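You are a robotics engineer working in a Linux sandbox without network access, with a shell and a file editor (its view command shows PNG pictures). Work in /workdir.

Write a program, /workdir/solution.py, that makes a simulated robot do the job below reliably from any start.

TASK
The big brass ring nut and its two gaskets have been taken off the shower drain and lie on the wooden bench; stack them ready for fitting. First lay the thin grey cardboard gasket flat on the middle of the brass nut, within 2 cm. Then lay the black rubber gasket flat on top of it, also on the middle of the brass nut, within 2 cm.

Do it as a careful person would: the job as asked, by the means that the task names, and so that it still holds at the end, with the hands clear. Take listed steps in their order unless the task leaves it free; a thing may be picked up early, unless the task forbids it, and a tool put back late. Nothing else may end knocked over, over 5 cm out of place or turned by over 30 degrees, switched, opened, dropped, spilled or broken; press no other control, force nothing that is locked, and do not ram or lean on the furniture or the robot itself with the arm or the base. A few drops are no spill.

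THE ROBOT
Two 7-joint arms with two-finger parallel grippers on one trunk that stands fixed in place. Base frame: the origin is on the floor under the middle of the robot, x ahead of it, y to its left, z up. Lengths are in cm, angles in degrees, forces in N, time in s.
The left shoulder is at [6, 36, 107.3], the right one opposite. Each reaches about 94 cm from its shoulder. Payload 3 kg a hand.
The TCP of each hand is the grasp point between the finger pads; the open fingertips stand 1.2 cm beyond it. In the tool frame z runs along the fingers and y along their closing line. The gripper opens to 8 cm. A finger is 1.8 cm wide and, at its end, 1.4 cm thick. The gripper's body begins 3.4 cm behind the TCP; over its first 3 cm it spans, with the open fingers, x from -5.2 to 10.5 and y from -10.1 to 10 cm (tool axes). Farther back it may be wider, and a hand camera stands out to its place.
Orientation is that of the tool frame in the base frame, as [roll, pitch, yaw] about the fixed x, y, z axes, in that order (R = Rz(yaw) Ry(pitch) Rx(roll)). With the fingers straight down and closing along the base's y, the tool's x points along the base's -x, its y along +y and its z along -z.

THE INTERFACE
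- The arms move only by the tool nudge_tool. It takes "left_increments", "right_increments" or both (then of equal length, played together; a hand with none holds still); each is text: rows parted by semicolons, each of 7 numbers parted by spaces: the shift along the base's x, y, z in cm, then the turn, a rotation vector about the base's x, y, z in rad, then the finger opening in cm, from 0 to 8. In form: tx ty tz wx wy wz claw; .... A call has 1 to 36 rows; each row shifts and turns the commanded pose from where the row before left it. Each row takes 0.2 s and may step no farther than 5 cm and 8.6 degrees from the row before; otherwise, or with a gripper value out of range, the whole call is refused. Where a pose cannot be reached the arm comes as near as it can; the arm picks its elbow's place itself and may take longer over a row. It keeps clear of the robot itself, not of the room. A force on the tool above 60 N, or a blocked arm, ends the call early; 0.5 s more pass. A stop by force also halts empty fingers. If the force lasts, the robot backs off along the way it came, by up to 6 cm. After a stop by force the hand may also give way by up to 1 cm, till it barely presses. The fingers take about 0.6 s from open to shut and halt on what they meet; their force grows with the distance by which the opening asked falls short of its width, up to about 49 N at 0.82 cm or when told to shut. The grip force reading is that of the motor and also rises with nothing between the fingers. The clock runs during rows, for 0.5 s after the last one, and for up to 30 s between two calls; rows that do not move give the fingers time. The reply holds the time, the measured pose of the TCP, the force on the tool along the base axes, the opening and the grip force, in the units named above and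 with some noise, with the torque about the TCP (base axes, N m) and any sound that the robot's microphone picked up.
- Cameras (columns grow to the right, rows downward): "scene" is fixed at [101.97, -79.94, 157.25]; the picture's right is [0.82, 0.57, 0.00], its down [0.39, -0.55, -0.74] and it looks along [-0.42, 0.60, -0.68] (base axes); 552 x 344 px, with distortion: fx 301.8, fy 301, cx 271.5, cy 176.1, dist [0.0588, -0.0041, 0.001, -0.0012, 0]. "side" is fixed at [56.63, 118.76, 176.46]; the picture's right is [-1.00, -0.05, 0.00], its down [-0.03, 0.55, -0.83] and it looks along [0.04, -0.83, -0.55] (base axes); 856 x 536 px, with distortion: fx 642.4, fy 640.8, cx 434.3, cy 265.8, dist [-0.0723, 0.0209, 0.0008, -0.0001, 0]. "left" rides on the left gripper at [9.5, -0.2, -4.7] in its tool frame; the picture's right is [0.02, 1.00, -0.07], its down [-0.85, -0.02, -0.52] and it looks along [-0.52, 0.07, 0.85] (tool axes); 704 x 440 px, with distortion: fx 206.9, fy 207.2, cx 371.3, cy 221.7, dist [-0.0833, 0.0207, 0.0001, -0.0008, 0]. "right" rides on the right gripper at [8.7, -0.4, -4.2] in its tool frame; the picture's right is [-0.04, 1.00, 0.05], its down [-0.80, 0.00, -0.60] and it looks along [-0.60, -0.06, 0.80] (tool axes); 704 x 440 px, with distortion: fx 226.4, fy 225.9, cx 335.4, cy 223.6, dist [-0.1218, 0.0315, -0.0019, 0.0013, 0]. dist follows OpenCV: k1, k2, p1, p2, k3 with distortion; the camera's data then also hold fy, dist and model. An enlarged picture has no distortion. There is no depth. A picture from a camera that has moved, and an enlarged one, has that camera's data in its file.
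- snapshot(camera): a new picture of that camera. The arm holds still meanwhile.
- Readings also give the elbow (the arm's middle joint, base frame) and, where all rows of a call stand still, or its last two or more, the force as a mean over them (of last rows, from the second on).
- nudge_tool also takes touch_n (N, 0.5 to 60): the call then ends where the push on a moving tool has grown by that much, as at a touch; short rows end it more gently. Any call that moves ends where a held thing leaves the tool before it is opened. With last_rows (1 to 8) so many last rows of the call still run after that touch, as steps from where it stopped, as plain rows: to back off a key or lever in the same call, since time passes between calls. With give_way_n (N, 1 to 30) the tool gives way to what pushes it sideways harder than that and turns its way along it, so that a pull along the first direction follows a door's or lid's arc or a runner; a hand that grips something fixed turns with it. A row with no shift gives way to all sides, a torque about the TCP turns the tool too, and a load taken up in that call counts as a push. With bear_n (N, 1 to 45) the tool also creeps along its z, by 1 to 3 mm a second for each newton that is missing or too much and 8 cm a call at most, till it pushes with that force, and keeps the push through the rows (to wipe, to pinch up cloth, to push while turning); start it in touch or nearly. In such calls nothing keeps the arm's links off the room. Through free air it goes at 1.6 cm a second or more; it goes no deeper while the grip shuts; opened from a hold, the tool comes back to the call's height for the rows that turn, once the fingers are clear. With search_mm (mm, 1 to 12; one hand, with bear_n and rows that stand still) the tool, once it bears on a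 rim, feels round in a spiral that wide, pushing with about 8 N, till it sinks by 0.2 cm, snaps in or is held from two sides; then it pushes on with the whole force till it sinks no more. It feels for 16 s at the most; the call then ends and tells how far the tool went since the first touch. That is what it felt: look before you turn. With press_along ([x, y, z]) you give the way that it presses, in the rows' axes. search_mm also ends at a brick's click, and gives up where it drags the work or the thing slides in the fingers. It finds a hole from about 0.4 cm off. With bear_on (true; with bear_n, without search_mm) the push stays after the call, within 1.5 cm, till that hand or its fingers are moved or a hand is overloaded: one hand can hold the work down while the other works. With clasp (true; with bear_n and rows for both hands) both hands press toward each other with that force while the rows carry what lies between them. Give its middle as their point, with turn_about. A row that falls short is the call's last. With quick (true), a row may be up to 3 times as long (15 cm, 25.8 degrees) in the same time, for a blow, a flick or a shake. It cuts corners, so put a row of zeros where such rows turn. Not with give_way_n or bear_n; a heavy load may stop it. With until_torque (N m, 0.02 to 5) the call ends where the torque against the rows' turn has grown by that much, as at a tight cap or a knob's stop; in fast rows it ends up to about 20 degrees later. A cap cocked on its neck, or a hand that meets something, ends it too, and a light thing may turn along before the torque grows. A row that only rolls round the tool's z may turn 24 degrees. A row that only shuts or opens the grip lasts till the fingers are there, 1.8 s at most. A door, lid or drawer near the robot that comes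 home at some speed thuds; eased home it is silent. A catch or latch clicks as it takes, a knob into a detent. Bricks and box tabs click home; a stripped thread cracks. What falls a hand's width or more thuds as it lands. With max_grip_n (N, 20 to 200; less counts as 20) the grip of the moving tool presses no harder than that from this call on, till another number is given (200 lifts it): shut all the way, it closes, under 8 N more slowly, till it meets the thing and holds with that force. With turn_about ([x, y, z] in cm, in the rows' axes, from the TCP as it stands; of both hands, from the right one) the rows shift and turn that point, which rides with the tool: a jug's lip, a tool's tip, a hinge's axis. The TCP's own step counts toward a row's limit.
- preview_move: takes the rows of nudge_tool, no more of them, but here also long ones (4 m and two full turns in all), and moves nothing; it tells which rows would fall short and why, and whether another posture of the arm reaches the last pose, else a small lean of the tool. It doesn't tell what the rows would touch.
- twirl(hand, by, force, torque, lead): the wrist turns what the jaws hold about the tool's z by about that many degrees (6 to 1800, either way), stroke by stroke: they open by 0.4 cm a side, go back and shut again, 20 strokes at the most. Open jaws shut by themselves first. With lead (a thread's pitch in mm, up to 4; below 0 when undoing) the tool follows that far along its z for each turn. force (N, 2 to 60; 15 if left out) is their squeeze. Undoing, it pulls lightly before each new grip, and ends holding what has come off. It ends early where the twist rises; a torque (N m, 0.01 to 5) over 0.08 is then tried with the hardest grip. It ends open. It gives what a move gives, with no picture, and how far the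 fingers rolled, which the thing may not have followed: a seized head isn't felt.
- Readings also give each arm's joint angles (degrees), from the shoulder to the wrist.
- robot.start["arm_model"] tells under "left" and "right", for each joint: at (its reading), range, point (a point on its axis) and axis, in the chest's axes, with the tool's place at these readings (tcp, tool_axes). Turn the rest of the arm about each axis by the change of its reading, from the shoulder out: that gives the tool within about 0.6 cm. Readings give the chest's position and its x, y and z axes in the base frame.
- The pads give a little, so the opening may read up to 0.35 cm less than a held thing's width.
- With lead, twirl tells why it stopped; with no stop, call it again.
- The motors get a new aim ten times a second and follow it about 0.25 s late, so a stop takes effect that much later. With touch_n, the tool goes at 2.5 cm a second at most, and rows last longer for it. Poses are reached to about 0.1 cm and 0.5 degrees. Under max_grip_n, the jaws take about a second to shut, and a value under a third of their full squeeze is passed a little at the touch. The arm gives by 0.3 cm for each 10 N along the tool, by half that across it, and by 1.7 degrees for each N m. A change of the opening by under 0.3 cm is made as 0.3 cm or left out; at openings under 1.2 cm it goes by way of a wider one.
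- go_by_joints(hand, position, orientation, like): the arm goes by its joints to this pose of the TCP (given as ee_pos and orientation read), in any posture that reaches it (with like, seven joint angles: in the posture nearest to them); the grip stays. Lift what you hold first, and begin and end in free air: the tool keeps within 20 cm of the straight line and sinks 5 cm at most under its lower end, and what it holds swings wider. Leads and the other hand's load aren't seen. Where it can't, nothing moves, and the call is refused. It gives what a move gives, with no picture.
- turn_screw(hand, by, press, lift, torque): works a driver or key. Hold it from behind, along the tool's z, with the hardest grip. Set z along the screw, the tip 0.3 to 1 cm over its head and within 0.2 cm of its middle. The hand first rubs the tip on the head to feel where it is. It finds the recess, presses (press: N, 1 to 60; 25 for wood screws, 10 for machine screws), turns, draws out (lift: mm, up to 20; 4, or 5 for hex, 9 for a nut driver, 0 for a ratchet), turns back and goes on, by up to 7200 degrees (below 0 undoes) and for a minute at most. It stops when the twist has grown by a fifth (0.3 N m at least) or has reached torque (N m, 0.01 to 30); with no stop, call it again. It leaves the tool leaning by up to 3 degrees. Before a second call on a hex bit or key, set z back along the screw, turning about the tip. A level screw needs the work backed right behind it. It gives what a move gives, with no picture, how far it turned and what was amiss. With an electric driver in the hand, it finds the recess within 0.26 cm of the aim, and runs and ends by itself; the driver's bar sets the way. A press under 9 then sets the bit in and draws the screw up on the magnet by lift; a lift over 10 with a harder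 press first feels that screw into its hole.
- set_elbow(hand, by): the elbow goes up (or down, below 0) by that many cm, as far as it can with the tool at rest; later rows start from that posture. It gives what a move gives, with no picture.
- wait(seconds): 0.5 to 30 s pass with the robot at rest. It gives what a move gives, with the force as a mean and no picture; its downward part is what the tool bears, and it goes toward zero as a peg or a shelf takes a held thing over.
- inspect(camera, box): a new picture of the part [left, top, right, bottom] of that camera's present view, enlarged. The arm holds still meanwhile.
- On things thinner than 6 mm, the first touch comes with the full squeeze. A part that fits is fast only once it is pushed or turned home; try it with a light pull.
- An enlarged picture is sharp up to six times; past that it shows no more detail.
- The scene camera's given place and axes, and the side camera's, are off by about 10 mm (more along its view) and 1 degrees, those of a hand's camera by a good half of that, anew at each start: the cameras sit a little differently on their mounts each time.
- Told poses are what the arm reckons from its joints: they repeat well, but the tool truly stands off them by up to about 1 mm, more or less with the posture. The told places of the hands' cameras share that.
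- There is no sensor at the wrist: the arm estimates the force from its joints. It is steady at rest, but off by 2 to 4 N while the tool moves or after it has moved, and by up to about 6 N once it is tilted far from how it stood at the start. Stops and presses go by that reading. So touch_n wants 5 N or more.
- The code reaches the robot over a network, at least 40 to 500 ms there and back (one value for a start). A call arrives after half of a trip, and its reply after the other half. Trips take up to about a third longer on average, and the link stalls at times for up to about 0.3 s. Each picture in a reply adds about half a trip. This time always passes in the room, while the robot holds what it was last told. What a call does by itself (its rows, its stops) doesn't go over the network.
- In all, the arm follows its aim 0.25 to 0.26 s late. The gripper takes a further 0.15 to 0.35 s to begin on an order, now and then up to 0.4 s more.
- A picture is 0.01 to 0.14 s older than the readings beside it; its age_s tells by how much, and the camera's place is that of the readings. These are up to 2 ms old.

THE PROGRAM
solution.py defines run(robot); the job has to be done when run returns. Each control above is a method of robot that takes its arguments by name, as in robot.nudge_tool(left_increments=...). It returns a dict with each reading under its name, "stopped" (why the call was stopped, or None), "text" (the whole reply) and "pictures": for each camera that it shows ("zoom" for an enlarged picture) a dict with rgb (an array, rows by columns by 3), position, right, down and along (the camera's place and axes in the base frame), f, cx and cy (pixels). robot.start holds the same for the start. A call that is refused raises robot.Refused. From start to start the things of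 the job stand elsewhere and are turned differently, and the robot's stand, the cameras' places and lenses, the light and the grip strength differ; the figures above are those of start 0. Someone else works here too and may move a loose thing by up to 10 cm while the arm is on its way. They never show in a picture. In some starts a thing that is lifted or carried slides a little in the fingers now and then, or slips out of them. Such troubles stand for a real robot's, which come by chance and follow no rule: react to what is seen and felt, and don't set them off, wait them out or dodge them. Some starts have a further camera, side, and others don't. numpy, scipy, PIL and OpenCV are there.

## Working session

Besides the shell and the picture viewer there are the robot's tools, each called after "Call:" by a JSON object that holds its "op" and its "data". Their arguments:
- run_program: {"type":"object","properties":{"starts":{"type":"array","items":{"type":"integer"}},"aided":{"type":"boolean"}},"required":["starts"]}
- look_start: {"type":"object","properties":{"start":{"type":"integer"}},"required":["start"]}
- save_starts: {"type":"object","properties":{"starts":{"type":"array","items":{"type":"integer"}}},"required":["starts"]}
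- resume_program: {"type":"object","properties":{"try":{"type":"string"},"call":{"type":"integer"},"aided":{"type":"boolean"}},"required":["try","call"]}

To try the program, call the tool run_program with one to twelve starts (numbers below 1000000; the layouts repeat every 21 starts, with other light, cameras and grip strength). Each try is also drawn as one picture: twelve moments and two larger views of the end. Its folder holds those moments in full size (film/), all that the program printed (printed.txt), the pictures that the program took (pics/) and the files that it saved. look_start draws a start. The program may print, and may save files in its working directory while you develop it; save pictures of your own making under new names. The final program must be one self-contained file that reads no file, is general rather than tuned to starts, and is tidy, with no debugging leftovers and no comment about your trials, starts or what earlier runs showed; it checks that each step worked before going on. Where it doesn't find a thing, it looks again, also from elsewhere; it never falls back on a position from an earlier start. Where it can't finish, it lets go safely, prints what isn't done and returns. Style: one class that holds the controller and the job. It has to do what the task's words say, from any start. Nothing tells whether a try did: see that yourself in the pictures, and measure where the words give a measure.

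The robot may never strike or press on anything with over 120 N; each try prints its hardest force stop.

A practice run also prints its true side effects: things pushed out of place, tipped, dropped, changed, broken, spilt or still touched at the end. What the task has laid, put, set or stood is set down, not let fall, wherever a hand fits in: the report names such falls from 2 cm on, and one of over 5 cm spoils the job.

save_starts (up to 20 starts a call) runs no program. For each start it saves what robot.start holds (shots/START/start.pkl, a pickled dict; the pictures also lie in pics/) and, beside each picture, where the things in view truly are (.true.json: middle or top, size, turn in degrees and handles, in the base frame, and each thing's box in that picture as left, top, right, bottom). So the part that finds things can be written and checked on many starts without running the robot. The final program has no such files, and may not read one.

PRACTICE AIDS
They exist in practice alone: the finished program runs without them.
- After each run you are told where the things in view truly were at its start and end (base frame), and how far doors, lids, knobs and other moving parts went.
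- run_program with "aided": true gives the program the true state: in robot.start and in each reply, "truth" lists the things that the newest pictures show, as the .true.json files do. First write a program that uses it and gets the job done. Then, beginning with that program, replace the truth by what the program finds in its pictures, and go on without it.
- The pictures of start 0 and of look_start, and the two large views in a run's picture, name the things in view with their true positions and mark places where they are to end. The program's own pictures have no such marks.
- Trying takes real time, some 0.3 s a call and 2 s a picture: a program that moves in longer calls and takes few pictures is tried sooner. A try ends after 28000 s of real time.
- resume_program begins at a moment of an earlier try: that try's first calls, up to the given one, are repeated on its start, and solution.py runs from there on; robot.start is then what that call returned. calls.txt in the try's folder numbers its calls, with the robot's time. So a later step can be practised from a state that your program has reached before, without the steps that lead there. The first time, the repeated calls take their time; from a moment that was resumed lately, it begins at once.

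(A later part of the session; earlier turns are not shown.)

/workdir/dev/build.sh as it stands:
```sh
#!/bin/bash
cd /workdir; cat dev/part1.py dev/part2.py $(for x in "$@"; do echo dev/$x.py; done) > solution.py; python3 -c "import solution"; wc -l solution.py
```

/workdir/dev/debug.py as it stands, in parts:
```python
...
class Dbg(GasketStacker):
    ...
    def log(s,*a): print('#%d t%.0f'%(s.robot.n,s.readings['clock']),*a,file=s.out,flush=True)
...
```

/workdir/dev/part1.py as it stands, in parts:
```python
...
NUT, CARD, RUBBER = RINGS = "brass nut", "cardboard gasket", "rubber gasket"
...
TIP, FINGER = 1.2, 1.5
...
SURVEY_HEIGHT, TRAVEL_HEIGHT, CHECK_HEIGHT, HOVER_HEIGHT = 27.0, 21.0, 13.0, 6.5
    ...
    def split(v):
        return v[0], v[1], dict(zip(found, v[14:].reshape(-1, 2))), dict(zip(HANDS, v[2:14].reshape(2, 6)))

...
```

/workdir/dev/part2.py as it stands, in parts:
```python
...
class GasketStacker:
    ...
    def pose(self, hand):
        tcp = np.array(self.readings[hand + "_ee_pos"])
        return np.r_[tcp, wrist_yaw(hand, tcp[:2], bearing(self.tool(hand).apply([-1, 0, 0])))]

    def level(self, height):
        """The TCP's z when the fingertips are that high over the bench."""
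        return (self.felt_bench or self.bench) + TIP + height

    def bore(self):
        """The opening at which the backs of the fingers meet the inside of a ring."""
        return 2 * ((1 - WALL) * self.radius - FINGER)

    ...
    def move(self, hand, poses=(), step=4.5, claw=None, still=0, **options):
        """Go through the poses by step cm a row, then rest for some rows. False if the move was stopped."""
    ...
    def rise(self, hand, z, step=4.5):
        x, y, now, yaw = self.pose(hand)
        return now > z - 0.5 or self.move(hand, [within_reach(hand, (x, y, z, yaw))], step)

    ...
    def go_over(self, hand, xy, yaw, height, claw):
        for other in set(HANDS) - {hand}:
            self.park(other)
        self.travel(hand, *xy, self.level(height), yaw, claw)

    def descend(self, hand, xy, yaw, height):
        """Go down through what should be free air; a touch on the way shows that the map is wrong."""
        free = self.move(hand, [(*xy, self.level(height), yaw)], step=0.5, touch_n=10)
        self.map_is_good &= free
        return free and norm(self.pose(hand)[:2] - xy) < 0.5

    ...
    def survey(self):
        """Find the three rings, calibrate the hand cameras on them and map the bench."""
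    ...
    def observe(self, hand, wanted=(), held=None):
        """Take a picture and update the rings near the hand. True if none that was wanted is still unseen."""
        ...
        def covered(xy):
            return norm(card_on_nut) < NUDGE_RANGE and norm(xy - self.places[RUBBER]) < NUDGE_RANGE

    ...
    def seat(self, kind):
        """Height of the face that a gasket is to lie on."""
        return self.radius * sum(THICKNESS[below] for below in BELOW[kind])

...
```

```bash
cd /workdir; cat > dev/lg.py <<'EOF'
import sys,re
r=sys.argv[1]
for s in sys.argv[2:]:
    s,a,b=(s.split(':')+['0','9999'])[:3] if s.count(':')==0 else s.split(':'); print('==',s)
    for l in open(f'/workdir/runs/{r}_start{s}/log.txt'):
        m=re.match(r'#(\d+) t\d+ ',l)
        if m and not int(a)<=int(m[1])<=int(b): continue
        if 'SHORT' in l or re.search(r'see@[6789] ',l) and 'MISSING' not in l: continue
        l=re.sub(r' t\d+ +',' ',l,1).replace('s0.00 ','').replace(' tilt0','').replace('err ','e').replace(', ',',')
        l=re.sub(r'stopped in row \d+ \(\w+ hand\): (.{0,30}).*?\[',r'\1 [',l); l=re.sub(r' top .*','',l); l=re.sub(r'(bras \S+) sc\S+',r'\1',l)
        print(l.rstrip()[:210])
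EOF
python3 dev/lg.py 022 5 109:0:135 119:0:130 127:0:175
```

```text
== 5
#32 map z 75.07 R 5.12 {'bras': [74.9,-10.8],'card': [61.4,5.1],'rubb': [58.3,-13.7]} strip [-6.5,53.0,83.0] [[63.0,-37.0,6.2,11.0,0.0]] cpu 8.6
#32 PLAN card  ('right',1) 12 [61.6,5.8,0.3,15.0] -> [74.9,-10.8,1.2,15.0]
#41 STOP the held thing left the tool;  [60.3,9.6,0.3,14.9] w 0.86 g 0.0 {'max_grip_n': 20,'bear_n': 8}
#42 pinch MISS z 76.53 ask 0.60 w 0.7 g 0.1
#45 see@12 card [61.8,4.8] s0.01 sc0.95 [e0.15 h0.1]
#45 PLAN card  ('right',1) 11 [61.5,4.3,0.3,15.0] -> [74.9,-10.8,1.2,15.0]
#53 STOP the held thing left the tool;  [60.6,9.3,0.3,15.1] w 0.84 g 0.1 {'max_grip_n': 20,'bear_n': 8}
#54 pinch MISS z 76.53 ask 0.60 w 0.7 g 0.8
#57 see@13 card [62.1,5.3] s0.01 sc0.97 [e0.14 h0.1]
#57 PLAN card  ('right',1) 12 [61.6,5.8,0.3,15.0] -> [74.9,-10.8,1.2,15.0]
#65 pinch ok z 76.40 ask 0.93 w 1.08 g 26.9
#67 STOP the held thing left the tool;  [71.3,-5.0,2.9,15.2] w 1.0 g 0.0 {}
#70 see@13 bras [75.1,-10.8] [e0.26 h0.6] | card [72.9,-6.4] s0.19 sc0.77 [e0.19 h0.9 tilt10]
#70 PLAN card  ('right',1) 5 [72.6,-6.0,1.2,15.0] -> [75.1,-10.8,1.2,15.0]
#79 pinch ok z 76.37 ask 0.60 w 1.05 g 29.7
#82 see@3 bras [74.9,-10.7] [e0.24 h0.6] | card(held) [75.0,-10.8] s0.19 sc0.00 [e0.12 h3.7 tilt9]
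#82 MISS-PLACE card [-0.2,1.4] 1.4
#86 see@13 bras [74.9,-10.9] [e0.15 h0.6] | card [74.9,-9.2] s0.12 sc0.73 [e0.19 h1.2 tilt7]
#86 NUDGE card 1.7
#98 see@13 bras [75.2,-11.7] [e0.26 h0.6] | card [75.4,-10.5] s0.01 sc0.84 [e0.16 h1.2]
#98 NUDGE card 1.2
#110 see@13 bras [75.4,-11.6] [e0.26 h0.6] | card [76.7,-10.5] s0.22 sc0.59 [e0.20 h1.2 tilt13]
#110 NUDGE card 1.7
#122 see@13 bras [75.4,-11.7] [e0.22 h0.6] | card [75.6,-11.5] s0.02 sc0.79 [e0.22 h1.3]
#124 END
== 109
#32 map z 84.60 R 5.75 {'bras': [38.4,4.2],'card': [37.1,29.9],'rubb': [60.3,-28.5]} strip [3.5,31.0,64.5] [[47.2,55.8,7.2,12.8,0.0],[55.7,20.2,3.2,17.0,0.0],[53.9,-57.2,6.8,18.0,4.0]] cpu 7.7
#32 PLAN card  ('right',-1) 18 [36.8,29.7,0.3,240.0] -> [38.4,4.2,1.4,240.0]
#40 pinch ok z 86.06 ask 1.07 w 1.24 g 18.3
#43 see@3 bras [38.2,4.2] [e0.03 h0.6] | card(held) [38.4,4.2] s0.01 sc0.00 [e0.04 h3.0 tilt1]
#43 MISS-PLACE card [-1.0,2.4] 2.6
#47 see@13 bras [38.3,4.1] [e0.14 h0.6] | card [37.3,6.7] s0.13 sc0.50 [e0.18 h1.2 tilt13]
#47 NUDGE card 2.8
#61 see@13 bras [38.4,3.4] [e0.01 h0.6] | card [38.2,4.2] s0.04 sc0.59 [e0.01 h1.3]
#61 PLAN rubb  ('right',1) 3 [58.4,-28.4,0.3,30.0] -> [55.4,-28.6,0.3,30.0]
#70 pinch ok z 86.05 ask 1.07 w 1.24 g 19.8
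#72 set_down
#76 see@13 rubb [55.3,-28.5] sc0.79 [e0.09 h0.2]
#76 PLAN rubb  ('right',0) 23 [55.4,-28.6,0.3,0.0] -> [38.4,3.4,1.6,0.0]
#84 pinch ok z 86.04 ask 6.73 w 6.29 g 0.0
#87 see@3 bras [38.4,3.6] [e0.21 h0.7] | card [38.2,4.4] s0.04 sc0.00 [e0.21 h1.4] | rubb(held) [38.4,3.4] s0.01 sc0.34 [e0.07 h3.1 tilt1]
#87 MISS-PLACE rubb [1.8,0.9] 2.0
#91 see@13 bras [38.7,3.4] [e0.27 h0.7] | card [38.3,4.2] s0.04 sc0.50 [e0.07 h1.4] | rubb [40.1,4.8] s0.02 sc0.91 [e0.07 h1.5 tilt1]
#91 NUDGE rubb 2.0
#104 see@13 bras [38.0,2.4] [e0.18 h0.7] | card [29.8,8.6] s0.04 sc0.00 [e9.86 h13.6 tilt2] | rubb MISSING [39.8,4.8] s0.03 sc0.00 [e1.41 h14.7 tilt17]
#107 see@27 bras [38.1,2.3] [e0.04 h0.7] | rubb MISSING [39.8,4.8] s0.03 sc0.00 [e10.71 h28.9 tilt19]
#109 see@27 bras [38.2,2.3] [e0.06 h0.7] | rubb MISSING [39.8,4.8] s0.03 sc0.00 [e10.81 h28.8 tilt18]
#112 see@27 bras [38.3,2.2] [e0.19 h0.7] | rubb MISSING [39.8,4.8] s0.03 sc0.00 [e51.63 h28.6 tilt18]
#114 see@27 bras [38.1,2.4] [e0.08 h0.7] | rubb MISSING [39.8,4.8] s0.03 sc0.00 [e51.63 h28.6 tilt18]
#117 see@27 bras [38.3,2.4] [e0.26 h0.7] | card [53.1,26.5] s0.26 sc0.52 [e11.73 h27.7 tilt2] | rubb MISSING [39.8,4.8] s0.03 sc0.00 [e15.31 h28.8 tilt18]
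#119 see@27 bras [38.1,2.4] [e0.08 h0.7] | rubb MISSING [39.8,4.8] s0.03 sc0.00 [e2.67 h28.9 tilt19]
#122 see@27 bras [38.2,2.3] [e0.10 h0.7] | rubb MISSING [39.8,4.8] s0.03 sc0.00 [e51.63 h28.7 tilt19]
#124 see@27 bras [38.1,2.4] [e0.14 h0.7] | rubb MISSING [39.8,4.8] s0.03 sc0.00 [e51.63 h28.7 tilt19]
#127 see@27 bras [38.1,2.3] [e0.05 h0.7] | card [53.9,17.1] s0.34 sc0.52 [e11.43 h27.6 tilt2] | rubb MISSING [39.8,4.8] s0.03 sc0.00 [e25.43 h29.0 tilt20]
#129 see@27 bras [38.1,2.3] [e0.05 h0.7] | rubb MISSING [39.8,4.8] s0.03 sc0.00 [e12.76 h29.0 tilt19]
#132 see@27 bras [38.1,2.3] [e0.05 h0.7] | rubb MISSING [39.8,4.8] s0.03 sc0.00 [e51.62 h28.7 tilt19]
#134 see@27 bras [38.1,2.3] [e0.05 h0.7] | rubb MISSING [39.8,4.8] s0.03 sc0.00 [e51.62 h28.7 tilt19]
== 119
#32 map z 81.37 R 5.61 {'bras': [66.4,5.8],'card': [74.2,22.2],'rubb': [75.1,-11.2]} strip [0.5,55.0,88.0] [[81.2,3.0,3.2,11.6,0.0],[67.0,-35.5,6.8,18.0,4.0]] cpu 6.8
#32 PLAN card  ('left',-1) 12 [73.8,22.4,0.3,-15.0] -> [66.4,5.8,1.4,-15.0]
#39 pinch MISS z 83.17 ask 1.04 w 1.56 g 0.1
#42 see@12 bras [66.4,5.8] [e0.11 h1.2] | card [74.1,22.2] sc0.94 [e0.07 h0.6]
#42 PLAN card  ('left',-1) 12 [73.8,22.4,0.3,-15.0] -> [66.4,5.8,1.4,-15.0]
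#51 pinch ok z 83.18 ask 0.71 w 1.17 g 26.1
#54 see@3 bras [66.3,5.7] [e0.08 h0.6] | card(held) [66.4,5.8] sc0.00 [e0.05 h3.1]
#54 MISS-PLACE card [0.7,-3.2] 3.3
#58 see@13 bras [66.3,5.8] [e0.04 h0.6] | card [66.9,2.4] s0.19 sc0.52 [e0.04 h1.1 tilt11] | rubb [75.1,-11.3] sc0.60 [e0.14 h0.1]
#58 NUDGE card 3.5
#72 see@13 bras [66.3,6.3] [e0.13 h0.6] | card [66.5,5.9] s0.03 sc0.87 [e0.03 h1.4] | rubb [75.2,-11.2] sc0.85 [e0.17 h0.1]
#72 PLAN rubb  ('right',0) 13 [75.5,-11.7,0.3,30.0] -> [66.3,6.3,1.5,30.0]
#81 pinch ok z 83.22 ask 6.50 w 6.04 g 0.0
#84 see@3 bras [66.3,6.1] [e0.19 h0.6] | card [66.5,6.3] s0.03 sc0.00 [e0.43 h1.4] | rubb(held) [66.3,6.2] s0.01 sc0.00 [e0.06 h3.3 tilt1]
#84 MISS-PLACE rubb [-2.4,2.2] 3.3
#88 see@13 bras [66.2,6.3] [e0.10 h0.6] | card [66.8,6.4] s0.03 sc0.34 [e0.26 h1.4] | rubb [64.0,8.5] s0.13 sc0.72 [e0.23 h1.2 tilt9]
#88 NUDGE rubb 3.1
#103 see@13 bras [70.8,12.3] [e7.61 h12.7 tilt1] | card MISSING [66.8,6.4] s0.03 sc0.00 [e1.02 h14.3 tilt7] | rubb MISSING [64.0,8.7] s0.15 sc0.00 [e2.64 h13.6 tilt6]
#106 see@27 card MISSING [66.8,6.4] s0.03 sc0.34 [e8.15 h28.3 tilt6] | rubb MISSING [64.0,8.7] s0.15 sc0.00 [e12.34 h27.6 tilt6]
#108 see@27 card MISSING [66.8,6.4] s0.03 sc0.00 [e8.25 h28.4 tilt6] | rubb MISSING [64.0,8.7] s0.15 sc0.00 [e8.10 h27.6 tilt6]
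#110 see@27 card MISSING [66.8,6.4] s0.03 sc0.00 [e10.59 h28.4 tilt5] | rubb MISSING [64.0,8.7] s0.15 sc0.00 [e15.88 h27.6 tilt6]
#112 see@27 card MISSING [66.8,6.4] s0.03 sc0.00 [e2.74 h28.4 tilt5] | rubb MISSING [64.0,8.7] s0.15 sc0.00 [e4.26 h27.6 tilt6]
#116 see@27 card MISSING [66.8,6.4] s0.03 sc0.00 [e65.76 h27.9 tilt4] | rubb MISSING [64.0,8.7] s0.15 sc0.00 [e64.43 h27.0 tilt7]
#118 see@27 card MISSING [66.8,6.4] s0.03 sc0.00 [e65.63 h27.9 tilt5] | rubb MISSING [64.0,8.7] s0.15 sc0.00 [e64.43 h27.0 tilt7]
#122 see@27 bras [62.8,5.7] [e17.83 h26.8 tilt1] | card MISSING [66.8,6.4] s0.03 sc0.00 [e14.89 h28.4 tilt5] | rubb MISSING [64.0,8.7] s0.15 sc0.00 [e14.80 h27.5 tilt9]
#124 see@27 card MISSING [66.8,6.4] s0.03 sc0.00 [e20.23 h28.5 tilt4] | rubb MISSING [64.0,8.7] s0.15 sc0.00 [e19.90 h27.7 tilt9]
#128 see@27 card MISSING [66.8,6.4] s0.03 sc0.30 [e65.63 h27.9 tilt5] | rubb MISSING [64.0,8.7] s0.15 sc0.00 [e64.39 h27.0 tilt11]
#130 see@27 card MISSING [66.8,6.4] s0.03 sc0.00 [e65.63 h27.9 tilt5] | rubb MISSING [64.0,8.7] s0.15 sc0.00 [e64.43 h27.0 tilt11]
== 127
#32 map z 72.66 R 5.10 {'bras': [74.4,25.2],'card': [77.6,47.0],'rubb': [66.3,-12.3]} strip [3.0,56.0,86.0] [[63.7,10.0,3.0,15.2,0.0],[63.0,65.8,6.2,11.6,0.0]] cpu 7.4
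#32 PLAN card  ('left',-1) 16 [76.3,46.3,0.3,-15.0] -> [74.4,25.2,1.2,0.0]
#39 pinch ok z 74.82 ask 0.93 w 1.09 g 30.0
#42 see@3 bras [74.5,25.4] [e0.07 h0.6] | card(held) [74.5,25.2] s0.01 sc0.37 [e0.09 h2.9]
#42 MISS-PLACE card [0.2,-3.3] 3.3
#46 see@13 bras [74.6,25.4] [e0.11 h0.6] | card [74.6,22.0] s0.20 sc0.75 [e0.03 h1.1 tilt12]
#46 NUDGE card 3.4
#60 see@13 bras [74.5,25.9] [e0.09 h0.6] | card [74.5,25.3] s0.01 sc0.93 [e0.03 h1.3]
#60 PLAN rubb  ('left',-1) 16 [66.0,-12.1,0.3,-45.0] -> [75.3,10.9,0.3,15.0]
#68 pinch ok z 74.80 ask 0.93 w 1.16 g 23.7
#70 set_down
#74 see@13 bras [74.5,25.7] [e0.09 h0.6] | card [74.5,25.1] sc0.81 [e0.18 h1.3] | rubb [75.4,10.8] s0.01 sc0.96 [e0.04 h0.2]
#74 PLAN rubb  ('left',0) 11 [75.3,10.7,0.3,-30.0] -> [74.5,25.7,1.4,-15.0]
#82 pinch ok z 74.83 ask 5.71 w 5.21 g 0.0
#85 see@3 bras [74.5,25.9] [e0.07 h0.6] | card [74.6,25.3] sc0.00 [e0.11 h1.3] | rubb(held) [74.5,25.8] sc0.36 [e0.23 h3.1]
#85 MISS-PLACE rubb [0.3,5.0] 5.0
#89 see@13 bras [74.6,25.8] [e0.06 h0.6] | card [74.5,25.4] s0.01 sc0.67 [e0.07 h1.3] | rubb [74.7,30.8] s0.21 sc0.74 [e0.04 h1.2 tilt11]
#89 PLAN rubb  ('left',1) 6 [74.2,31.8,1.4,30.0] -> [73.8,39.3,1.4,30.0]
#97 pinch ok z 74.82 ask 0.93 w 1.09 g 25.2
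#99 set_down
#103 see@13 bras [74.5,25.9] [e0.07 h0.6] | card [74.7,25.1] s0.02 sc0.74 [e0.09 h1.3] | rubb [73.8,39.5] sc0.95 [e0.08 h0.2]
#103 PLAN rubb  ('left',0) 11 [73.8,39.3,1.4,0.0] -> [74.5,25.9,1.4,0.0]
#111 pinch ok z 74.84 ask 5.71 w 5.21 g 0.0
#115 see@13 bras [74.5,25.8] [e0.03 h0.6] | card [74.7,25.1] s0.01 sc0.84 [e0.12 h1.3] | rubb [74.1,38.9] s0.01 sc0.95 [e0.08 h0.2]
#115 PLAN rubb  ('left',0) 10 [73.8,39.2,1.4,0.0] -> [74.5,25.8,1.4,0.0]
#123 pinch ok z 74.81 ask 5.71 w 5.21 g 0.0
#126 see@3 bras [74.5,26.0] [e0.17 h0.6] | card [74.7,25.1] s0.01 sc0.00 [e0.11 h1.3] | rubb(held) [74.5,25.8] s0.01 sc0.39 [e0.15 h3.0 tilt2]
#126 MISS-PLACE rubb [-0.9,-1.0] 1.4
#130 see@13 bras [74.6,25.9] [e0.16 h0.6] | card [74.8,25.0] s0.01 sc0.56 [e0.14 h1.3] | rubb [73.6,24.9] s0.02 sc0.90 [e0.24 h1.4]
#130 NUDGE rubb 1.4
#142 see@13 bras [73.2,25.6] [e0.15 h0.6] | card [81.0,17.1] s0.01 sc0.00 [e10.64 h14.0 tilt5] | rubb MISSING [73.6,24.8] s0.03 sc0.00 [e0.93 h14.2 tilt6]
#145 see@27 bras [73.0,25.5] [e0.14 h0.6] | rubb MISSING [73.6,24.8] s0.03 sc0.00 [e5.65 h28.2 tilt9]
#147 see@27 bras [73.1,25.5] [e0.11 h0.6] | rubb MISSING [73.6,24.8] s0.03 sc0.00 [e7.14 h28.5 tilt14]
#149 see@27 bras [73.1,25.5] [e0.11 h0.6] | rubb MISSING [73.6,24.8] s0.03 sc0.00 [e6.60 h28.6 tilt17]
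#151 see@27 bras [73.1,25.5] [e0.11 h0.6] | rubb MISSING [73.6,24.8] s0.03 sc0.00 [e15.91 h28.8 tilt19]
#153 see@27 bras [73.1,25.5] [e0.11 h0.6] | rubb MISSING [73.6,24.8] s0.03 sc0.00 [e17.48 h28.8 tilt20]
#155 see@27 bras [73.1,25.5] [e0.11 h0.6] | rubb MISSING [73.6,24.8] s0.03 sc0.00 [e11.86 h28.8 tilt20]
#157 see@27 bras [73.1,25.5] [e0.11 h0.6] | rubb MISSING [73.6,24.8] s0.03 sc0.00 [e18.56 h28.8 tilt20]
#159 see@27 bras [73.1,25.5] [e0.11 h0.6] | rubb MISSING [73.6,24.8] s0.03 sc0.00 [e27.51 h28.8 tilt20]
#161 see@27 bras [73.1,25.5] [e0.11 h0.6] | rubb MISSING [73.6,24.8] s0.03 sc0.00 [e28.48 h28.7 tilt20]
#163 see@27 bras [73.1,25.5] [e0.11 h0.6] | rubb MISSING [73.6,24.8] s0.03 sc0.00 [e21.74 h28.8 tilt21]
#166 see@27 bras [73.1,25.5] [e0.11 h0.6] | rubb MISSING [73.6,24.8] s0.03 sc0.00 [e54.23 h28.2 tilt28]
#168 see@27 bras [73.1,25.5] [e0.11 h0.6] | rubb MISSING [73.6,24.8] s0.03 sc0.00 [e54.31 h28.2 tilt27]
#172 see@27 bras [73.1,25.5] [e0.11 h0.6] | rubb MISSING [73.6,24.8] s0.03 sc0.00 [e30.75 h29.1 tilt27]
#174 see@27 bras [73.0,25.6] [e0.08 h0.6] | rubb MISSING [73.6,24.8] s0.03 sc0.00 [e38.84 h28.9 tilt25]/workdir/dev/lg.py:9: DeprecationWarning: 'count' is passed as positional argument
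  l=re.sub(r' t\d+ +',' ',l,1).replace('s0.00 ','').replace(' tilt0','').replace('err ','e').replace(', ',',')
```

```bash
cd /workdir && sed -i 's/,l,1)/,l,count=1)/' dev/lg.py; python3 dev/lg.py 022 10:40:999 21:60:190 108:40:999 111:40:999 114:40:999 121:40:999 123:40:150 | grep -v "pinch ok\|see@3\|set_down"
```

```text
== 10
#43 MISS-PLACE card [-0.8,1.9] 2.0
#47 see@13 bras [70.2,-14.2] [e0.16 h0.6] | card [69.5,-12.5] s0.05 sc0.88 [e0.17 h1.2 tilt2] | rubb [65.2,-33.2] s0.01 sc0.95 [e0.07 h0.1]
#47 NUDGE card 1.8
#59 see@13 bras [70.6,-14.6] [e0.17 h0.6] | card [70.1,-14.0] s0.02 sc0.82 [e0.11 h1.3] | rubb [65.1,-33.2] s0.01 sc0.58 [e0.06 h0.1]
#59 PLAN rubb  ('right',0) 13 [65.8,-32.5,0.3,15.0] -> [70.6,-14.6,1.4,15.0]
#70 MISS-PLACE rubb [-1.4,0.1] 1.4
#74 see@13 bras MISSING [70.4,-14.6] sc0.00 [e0.04 h0.6] | card MISSING [70.1,-13.8] s0.02 sc0.45 [e0.28 h1.3] | rubb [69.0,-14.5] s0.01 sc0.88 [e0.20 h1.4]
#77 see@27 bras MISSING [70.4,-14.6] sc0.00 [e0.04 h0.6] | card MISSING [70.1,-13.8] s0.02 sc0.49 [e0.28 h1.3] | rubb [68.9,-14.6] s0.02 sc0.70 [e0.06 h1.4]
#79 see@27 bras MISSING [70.4,-14.6] sc0.00 [e0.04 h0.6] | card MISSING [70.1,-13.8] s0.02 sc0.51 [e0.28 h1.3] | rubb [69.1,-14.6] s0.02 sc0.85 [e0.20 h1.4]
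#81 see@27 bras [70.4,-14.5] [e0.11 h0.6] | card [69.9,-14.1] s0.02 sc0.49 [e0.28 h1.3] | rubb [68.8,-14.5] s0.02 sc0.76 [e0.24 h1.4]
#81 NUDGE rubb 1.6
#92 see@13 bras [70.5,-14.7] [e0.22 h0.6] | card [70.7,-14.3] s0.02 sc0.43 [e0.07 h1.3] | rubb [69.9,-16.1] s0.03 sc0.72 [e0.08 h1.3]
#92 NUDGE rubb 1.5
#104 see@13 bras [70.6,-14.6] [e0.15 h0.6] | card [70.7,-14.2] s0.02 sc0.45 [e0.01 h1.3] | rubb [70.1,-15.1] s0.02 sc0.85 [e0.18 h1.3]
#106 END
== 21
#61 see@13 bras [77.6,-16.2] [e0.11 h0.6] | card [74.1,-22.1] s0.15 sc0.77 [e0.08 h0.9 tilt9] | rubb [73.7,-51.6] sc0.89 [e0.04 h0.1]
#61 PLAN card  ('right',-1) 5 [74.6,-22.2,1.4,15.0] -> [77.6,-16.2,1.4,15.0]
#76 see@13 bras [77.6,-16.2] [e0.09 h0.6] | card [77.6,-16.2] s0.02 sc0.69 [e0.03 h1.4]
#76 PLAN rubb  ('right',0) 25 [74.3,-52.2,0.3,30.0] -> [77.6,-16.2,1.6,30.0]
#87 MISS-PLACE rubb [3.0,-2.6] 4.0
#91 see@13 bras [77.7,-16.2] [e0.11 h0.6] | card [79.1,-15.3] s0.07 sc0.53 [e0.07 h1.3 tilt3] | rubb [80.6,-18.8] s0.20 sc0.63 [e0.03 h1.2 tilt10]
#91 PLAN rubb aside ('right',1) 8 [80.6,-19.2,1.6,30.0] -> [83.5,-29.8,1.6,30.0]
#96 STOP the force on the tool changed  [78.0,-14.4,1.4,30.1] w 2.39 g 0.0 {'touch_n': 10}
#96 pinch MISS z 86.87 ask 2.40 w 2.39 g 0.0
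#98 see@13 bras [77.7,-16.2] [e0.16 h0.6] | card [79.1,-15.4] s0.07 sc0.46 [e0.04 h1.3 tilt3] | rubb [80.6,-18.8] s0.21 sc0.60 [e0.01 h1.2 tilt10]
#124 map z 84.11 R 5.76 {'bras': [77.7,-16.2],'card': [79.1,-15.4],'rubb': [80.6,-18.8]} strip [-0.5,58.5,92.5] [[84.0,9.5,3.4,17.0,0.0]] cpu 6.3
#124 PLAN rubb  ('right',1) 9 [80.7,-19.2,1.6,30.0] -> [80.6,-31.2,1.6,30.0]
#129 STOP the force on the tool changed  [78.0,-14.3,1.4,30.3] w 2.39 g 0.1 {'touch_n': 10}
#129 pinch MISS z 86.88 ask 2.40 w 2.39 g 0.1
#131 see@13 bras [77.7,-16.2] [e0.17 h0.6] | card [79.1,-15.4] s0.08 sc0.47 [e0.03 h1.3 tilt3] | rubb [80.6,-18.8] s0.20 sc0.62 [e0.03 h1.2 tilt10]
#157 map z 84.11 R 5.76 {'bras': [77.7,-16.2],'card': [79.1,-15.4],'rubb': [80.6,-18.8]} strip [-0.5,58.5,92.5] [[84.3,9.5,3.4,17.0,0.0]] cpu 5.9
#157 PLAN rubb  ('right',1) 9 [80.7,-19.2,1.6,30.0] -> [80.6,-31.2,1.6,30.0]
#162 STOP the force on the tool changed  [78.1,-14.3,1.4,29.9] w 2.37 g 0.0 {'touch_n': 10}
#162 pinch MISS z 86.86 ask 2.40 w 2.37 g 0.0
#164 see@13 bras [77.8,-16.2] [e0.16 h0.6] | card [79.2,-15.4] s0.05 sc0.49 [e0.07 h1.3 tilt3] | rubb [80.6,-18.7] s0.20 sc0.65 [e0.06 h1.2 tilt10]
#190 map z 84.11 R 5.76 {'bras': [77.8,-16.2],'card': [79.2,-15.4],'rubb': [80.6,-18.7]} strip [0.0,58.5,92.0] [[84.0,9.5,3.4,17.0,0.0]] cpu 5.6
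#190 PLAN rubb  ('right',1) 9 [80.8,-19.2,1.6,30.0] -> [80.8,-31.2,1.6,30.0]
== 108
#42 MISS-PLACE card [-1.3,-2.3] 2.6
#46 see@13 bras [76.8,8.2] [e0.14 h0.6] | card [75.4,6.0] s0.23 sc0.80 [e0.08 h1.2 tilt13]
#46 NUDGE card 2.7
#59 see@13 bras [78.2,9.0] [e0.19 h0.6] | card [75.9,8.2] s0.20 sc0.84 [e0.11 h1.2 tilt13]
#59 NUDGE card 2.5
#72 see@13 bras [78.4,9.6] [e0.36 h0.6] | card [77.8,8.9] s0.02 sc0.81 [e0.12 h1.3]
#72 PLAN rubb  ('left',0) 13 [61.1,3.1,0.3,0.0] -> [78.4,9.6,1.5,0.0]
#83 MISS-PLACE rubb [-1.6,-3.7] 4.0
#87 see@13 bras [78.2,9.6] [e0.30 h0.6] | card [77.8,9.1] s0.02 sc0.49 [e0.19 h1.3] | rubb [77.0,5.8] s0.18 sc0.57 [e0.25 h1.0 tilt8]
#87 PLAN rubb  ('right',-1) 7 [77.2,5.0,1.5,-30.0] -> [70.6,-3.3,1.5,-30.0]
#102 see@13 bras [78.5,9.7] [e0.07 h0.6] | card [77.7,7.7] s0.05 sc0.86 [e0.10 h1.3 tilt3] | rubb [66.1,-7.7] s0.01 sc0.94 [e0.05 h0.1]
#102 NUDGE card 2.2
#116 see@13 bras [78.5,10.0] [e0.26 h0.6] | card [77.9,9.6] s0.01 sc0.81 [e0.09 h1.3]
#118 END
== 111
#44 MISS-PLACE card [-3.8,1.1] 4.0
#48 see@13 bras [71.9,-13.3] [e0.21 h0.7] | card [67.9,-12.2] s0.18 sc0.79 [e0.12 h1.1 tilt11]
#48 PLAN card  ('right',1) 3 [68.8,-12.0,1.3,75.0] -> [71.9,-13.3,1.3,75.0]
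#64 see@13 bras [71.7,-13.3] [e0.13 h0.7] | card [71.3,-15.1] s0.05 sc0.71 [e0.11 h1.4 tilt2]
#64 NUDGE card 1.8
#76 see@13 bras [71.7,-13.1] [e0.18 h0.7] | card [71.0,-13.0] sc0.61 [e0.22 h1.4]
#76 PLAN rubb  ('right',0) 18 [64.8,-39.3,0.3,-15.0] -> [71.7,-13.1,1.4,-15.0]
#87 MISS-PLACE rubb [-0.6,1.9] 2.0
#91 see@13 bras [71.9,-13.0] [e0.30 h0.7] | card [71.2,-13.1] sc0.48 [e0.07 h1.4] | rubb [71.3,-11.0] s0.08 sc0.78 [e0.13 h1.4 tilt2]
#91 NUDGE rubb 2.1
#104 see@13 bras [71.7,-13.6] [e0.05 h0.7] | card [71.8,-13.5] sc0.39 [e0.13 h1.4] | rubb [72.1,-12.6] s0.02 sc0.85 [e0.07 h1.6]
#106 END
== 114
#42 MISS-PLACE card [-1.5,-2.1] 2.6
#46 see@13 bras [59.6,12.7] [e0.21 h0.6] | card [58.3,10.2] s0.21 sc0.55 [e0.23 h1.1 tilt12]
#46 NUDGE card 2.8
#60 see@13 bras [59.5,12.8] [e0.07 h0.6] | card [60.3,12.0] s0.02 sc0.80 [e0.07 h1.3]
#60 NUDGE card 1.1
#73 see@13 bras [59.9,12.6] [e0.36 h0.6] | card [60.0,12.9] s0.02 sc0.83 [e0.23 h1.3]
#73 PLAN rubb  ('right',0) 17 [67.4,-11.0,0.3,120.0] -> [59.9,12.6,1.5,120.0]
#85 MISS-PLACE rubb [-1.7,1.1] 2.0
#89 see@13 bras [59.3,12.6] [e0.27 h0.6] | card [59.8,13.3] s0.02 sc0.48 [e0.22 h1.3] | rubb [57.9,13.7] s0.13 sc0.78 [e0.12 h1.3 tilt3]
#89 NUDGE rubb 1.8
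#102 see@13 bras [60.8,11.6] [e0.20 h0.6] | card [60.4,12.5] s0.02 sc0.52 [e0.25 h1.2] | rubb [59.4,12.4] s0.10 sc0.65 [e0.18 h1.3 tilt4]
#102 NUDGE rubb 1.7
#114 see@13 bras [61.8,11.2] [e0.35 h0.6] | card [61.3,11.9] s0.02 sc0.47 [e0.11 h1.2 tilt1] | rubb [60.4,11.6] s0.03 sc0.46 [e0.15 h1.3 tilt6]
#116 END
== 121
#42 MISS-PLACE card [-1.5,-1.3] 2.0
#46 see@13 bras [61.1,-13.4] [e0.17 h0.7] | card [59.4,-14.8] s0.25 sc0.46 [e0.16 h1.3 tilt13]
#46 NUDGE card 2.2
#60 see@13 bras [61.5,-13.2] [e0.14 h0.7] | card [61.0,-13.4] s0.01 sc0.45 [e0.06 h1.5]
#60 PLAN rubb  ('right',0) 33 [63.5,-61.8,0.3,0.0] -> [61.5,-13.2,1.5,-15.0]
#71 MISS-PLACE rubb [1.4,1.4] 2.0
#75 see@13 bras [61.5,-12.7] [e0.48 h0.6] | card [61.2,-13.5] s0.01 sc0.44 [e0.21 h1.4] | rubb [62.5,-11.7] s0.07 sc0.76 [e0.33 h1.3]
#75 NUDGE rubb 1.4
#82 see@13 bras [61.7,-13.3] [e0.36 h0.6] | card MISSING [53.0,-9.5] s0.01 sc0.00 [e8.92 h1.4] | rubb [61.9,-11.8] s0.05 sc0.56 [e0.26 h1.3]
#86 see@27 bras [62.1,-12.5] [e0.98 h0.6] | card MISSING [53.0,-9.5] s0.01 sc0.41 [e8.92 h1.4] | rubb [61.9,-11.7] s0.04 sc0.62 [e0.31 h1.3]
#88 see@27 card [61.0,-13.5] s0.06 sc0.53 [e0.02 h1.4] | rubb [62.4,-11.8] s0.06 sc0.76 [e0.23 h1.3]
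#88 NUDGE card 1.5
#94 see@13 bras [61.7,-13.4] [e0.38 h0.6] | card [60.6,-13.7] s0.06 sc0.00 [e0.44 h1.4] | rubb [61.9,-11.8] s0.05 sc0.60 [e0.27 h1.3]
#94 NUDGE rubb 1.6
#100 see@13 bras [61.3,-12.9] [e0.36 h0.6] | card [60.8,-13.6] s0.06 sc0.56 [e0.23 h1.4] | rubb [62.3,-11.9] s0.06 sc0.85 [e0.19 h1.3]
#102 END
== 123
#43 MISS-PLACE card [-4.0,-5.8] 7.0
#47 see@13 bras [76.0,-7.6] [e0.09 h0.7] | card [72.1,-13.2] s0.17 sc0.73 [e0.08 h0.9 tilt9] | rubb [72.2,-36.5] sc0.74 [e0.04 h0.2]
#47 PLAN card  ('right',-1) 6 [71.6,-13.7,1.3,-30.0] -> [76.0,-7.6,1.3,-30.0]
#62 see@13 bras [75.9,-7.5] [e0.11 h0.7] | card [76.0,-7.6] s0.03 sc0.83 [e0.02 h1.4]
#62 PLAN rubb  ('right',0) 23 [71.9,-36.1,0.3,15.0] -> [75.9,-7.5,1.5,0.0]
#73 MISS-PLACE rubb [-3.7,3.3] 5.0
#77 see@13 bras [75.8,-7.5] [e0.13 h0.7] | card [76.0,-7.7] s0.01 sc0.48 [e0.11 h1.4] | rubb [72.4,-4.5] s0.19 sc0.72 [e0.04 h1.1 tilt11]
#77 PLAN rubb  ('right',1) 10 [72.8,-4.5,1.5,105.0] -> [60.8,-7.7,1.5,105.0]
#81 see@7 bras [75.6,-7.9] [e0.39 h0.7] | rubb MISSING [72.4,-4.5] s0.19 sc0.00 [e0.04 h1.1 tilt11]
#83 see@13 bras [75.6,-7.4] [e0.40 h0.7] | card [76.0,-7.8] s0.03 sc0.33 [e0.19 h1.4] | rubb [72.4,-4.6] s0.17 sc0.58 [e0.08 h1.1 tilt11]
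#83 PLAN rubb  ('right',1) 10 [72.5,-4.4,1.5,105.0] -> [60.6,-7.6,1.5,105.0]
#87 see@6 bras [75.6,-7.8] [e0.37 h0.7] | rubb MISSING [72.4,-4.6] s0.17 sc0.00 [e0.08 h1.1 tilt11]
#89 see@13 bras [75.6,-7.4] [e0.38 h0.7] | card [76.0,-7.8] s0.03 sc0.34 [e0.18 h1.4] | rubb [72.4,-4.6] s0.18 sc0.57 [e0.08 h1.1 tilt11]
#89 PLAN rubb  ('right',1) 10 [72.5,-4.5,1.5,105.0] -> [60.6,-7.7,1.5,105.0]
#93 see@6 bras [75.6,-7.8] [e0.40 h0.7] | rubb MISSING [72.4,-4.6] s0.18 sc0.00 [e0.08 h1.1 tilt11]
#95 see@13 bras [75.6,-7.4] [e0.38 h0.7] | card [76.0,-7.8] s0.02 sc0.34 [e0.16 h1.4] | rubb [72.4,-4.6] s0.18 sc0.57 [e0.07 h1.1 tilt11]
#95 PLAN rubb  ('right',1) 10 [72.5,-4.5,1.5,105.0] -> [60.6,-7.7,1.5,105.0]
#99 see@6 bras [75.6,-7.8] [e0.40 h0.7] | rubb MISSING [72.4,-4.6] s0.18 sc0.00 [e0.07 h1.1 tilt11]
#101 see@13 bras [75.6,-7.4] [e0.39 h0.7] | card [76.0,-7.8] s0.02 sc0.35 [e0.19 h1.4] | rubb [72.4,-4.6] s0.18 sc0.58 [e0.08 h1.1 tilt11]
#101 PLAN rubb  ('right',1) 10 [72.5,-4.5,1.5,105.0] -> [60.6,-7.7,1.5,105.0]
#115 see@13 bras [75.8,-7.6] [e0.15 h0.7] | card [72.5,-7.8] s0.18 sc0.70 [e0.04 h1.2 tilt12] | rubb [60.4,-7.6] sc0.96 [e0.07 h0.2]
#115 NUDGE card 3.3
#129 see@13 bras [75.9,-7.5] [e0.12 h0.7] | card MISSING [72.5,-7.7] s0.21 sc0.37 [e3.05 h10.8 tilt67] | rubb [60.5,-7.5] s0.01 sc0.41 [e0.10 h0.2]
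#132 see@27 bras [75.7,-7.7] [e0.20 h0.7] | card MISSING [72.5,-7.7] s0.21 sc0.00 [e4.92 h24.6 tilt101] | rubb [60.5,-7.7] s0.01 sc0.70 [e0.07 h0.2]
#134 see@27 bras [75.8,-7.6] [e0.07 h0.7] | card MISSING [72.5,-7.7] s0.21 sc0.79 [e9.09 h0.5 tilt1] | rubb [60.5,-7.6] s0.03 sc0.70 [e0.04 h0.2]
#137 see@27 bras [75.8,-7.6] [e0.07 h0.7] | card MISSING [72.5,-7.7] s0.21 sc0.76 [e9.09 h0.5 tilt1]
#139 see@27 bras [75.9,-7.5] [e0.10 h0.7] | card MISSING [72.5,-7.7] s0.21 sc0.79 [e9.09 h0.5 tilt1] | rubb [60.6,-7.6] s0.02 sc0.69 [e0.10 h0.2]
#142 see@27 bras [75.7,-7.7] [e0.19 h0.7] | card MISSING [72.5,-7.7] s0.21 sc0.75 [e9.09 h0.5 tilt1] | rubb [60.4,-7.6] s0.01 sc0.55 [e0.07 h0.2]
#144 see@27 bras [75.9,-7.5] [e0.10 h0.7] | card MISSING [72.5,-7.7] s0.21 sc0.76 [e9.09 h0.5 tilt1] | rubb [60.5,-7.6] s0.01 sc0.69 [e0.03 h0.2]
#146 see@27 bras [75.7,-7.7] [e0.19 h0.7] | card MISSING [72.5,-7.7] s0.21 sc0.77 [e9.09 h0.5 tilt1] | rubb [60.4,-7.6] sc0.63 [e0.08 h0.2]
#148 see@27 bras [75.9,-7.5] [e0.09 h0.7] | card MISSING [72.5,-7.7] s0.21 sc0.79 [e9.09 h0.5 tilt1] | rubb [60.5,-7.6] s0.01 sc0.70 [e0.02 h0.2]
```

```bash
cd /workdir
cat > dev/exp6.py <<'EOF'
def run(robot):
    s=Dbg(robot); s.survey(); h='right'; xy=s.places[NUT]
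    s.go_over(h,xy,0,TRAVEL_HEIGHT,0.5); s.descend(h,xy,0,8); s.observe(h,[NUT]); xy=s.places[NUT]
    s.descend(h,xy,0,2.6); s.move(h,[(*xy,s.level(-2.6),0)],0.15,touch_n=6); s.move(h,still=6,bear_n=8); s.felt_bench=s.pose(h)[2]-TIP
    print('R',s.radius,'bore',s.bore(),'seat',s.seat(CARD))
    for yaw,hh in ((0,0.2),(20,0.2),(40,0.2),(0,0.6),(0,0.9),(20,0.9),(40,0.9),(0,1.05),(0,1.2),(0,1.35)):
        s.move(h,[(*xy,s.level(hh),yaw)],0.5,still=2); s.move(h,claw=s.bore()+0.4,still=8,max_grip_n=20)
        print(yaw,hh,'%.2f'%(s.pose(h)[2]-s.level(0)),s.readings[h+'_width'],s.readings['stopped']); s.move(h,claw=3.0,still=3)
    s.rise(h,s.level(8)); s.observe(h,[NUT])
EOF
dev/build.sh debug exp6
```

```text
968 solution.py
```

Call:
{"op": "run_program", "data": {"starts": [10,121], "aided": true}}

```text
start 10: the program ran to its end; ended at 162 s after 71 calls; force stops 0; side effects: none; picture: runs/023_start10/film.png
truly, at the start (base frame, cm): cardboard gasket middle [59.9, 8.5, 75.1], turned 139.0 degrees; brass lock nut middle [70.2, -14.4, 75.6], turned -128.0 degrees; flat rubber gasket middle [65.1, -33.2, 75.1], turned 152.0 degrees; long pvc pipe middle [59.9, -50.4, 82.1], turned -2.0 degrees; short pvc pipe middle [77.7, -44.5, 79.8], turned -133.0 degrees
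truly, at the end (base frame, cm): cardboard gasket middle [59.9, 8.5, 75.1], turned 139.0 degrees; brass lock nut middle [70.3, -14.0, 75.6], turned -128.0 degrees; flat rubber gasket middle [65.1, -33.2, 75.1], turned 152.0 degrees; short pvc pipe middle [77.7, -44.5, 79.8], turned -133.0 degrees; brass shower drain middle [105.7, -4.2, 87.4], turned -114.0 degrees; long pvc pipe middle [59.9, -50.4, 82.1], turned -2.0 degrees; steel drain strainer middle [106.8, -3.0, 89.2], turned -114.0 degrees
R 5.111372029472181 bore 5.024854086271326 seat 1.2420634031617401
0 0.2 0.00 5.02 None
20 0.2 0.02 5.02 None
40 0.2 0.19 5.02 None
0 0.6 0.65 5.08 None
0 0.9 0.91 5.1 None
20 0.9 0.94 5.06 None
40 0.9 0.89 5.08 None
0 1.05 1.00 5.06 None
0 1.2 1.25 5.38 None
0 1.35 1.35 5.38 None

start 121: the program ran to its end; ended at 156 s after 71 calls; force stops 0; side effects: none; picture: runs/023_start121/film.png
truly, at the start (base frame, cm): cardboard gasket middle [73.3, 15.6, 81.6], turned 32.0 degrees; brass lock nut middle [61.3, -13.4, 82.2], turned -48.0 degrees; flat rubber gasket middle [63.5, -62.5, 81.7], turned 147.0 degrees; medium pvc pipe middle [66.9, -40.6, 87.8], turned -99.0 degrees
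truly, at the end (base frame, cm): cardboard gasket middle [73.3, 15.6, 81.6], turned 32.0 degrees; brass lock nut middle [61.4, -13.3, 82.2], turned -48.0 degrees; flat rubber gasket middle [63.5, -62.5, 81.7], turned 147.0 degrees; medium pvc pipe middle [66.9, -40.6, 87.8], turned -99.0 degrees
R 5.550269072116626 bore 5.713922443223103 seat 1.34871538452434
0 0.2 0.00 5.74 None
20 0.2 0.15 5.74 None
40 0.2 0.30 5.72 None
0 0.6 0.59 5.83 None
0 0.9 0.91 5.83 None
20 0.9 0.93 5.83 None
40 0.9 0.88 5.81 None
0 1.05 1.06 5.83 None
0 1.2 1.19 5.81 None
0 1.35 1.37 6.12 None
```

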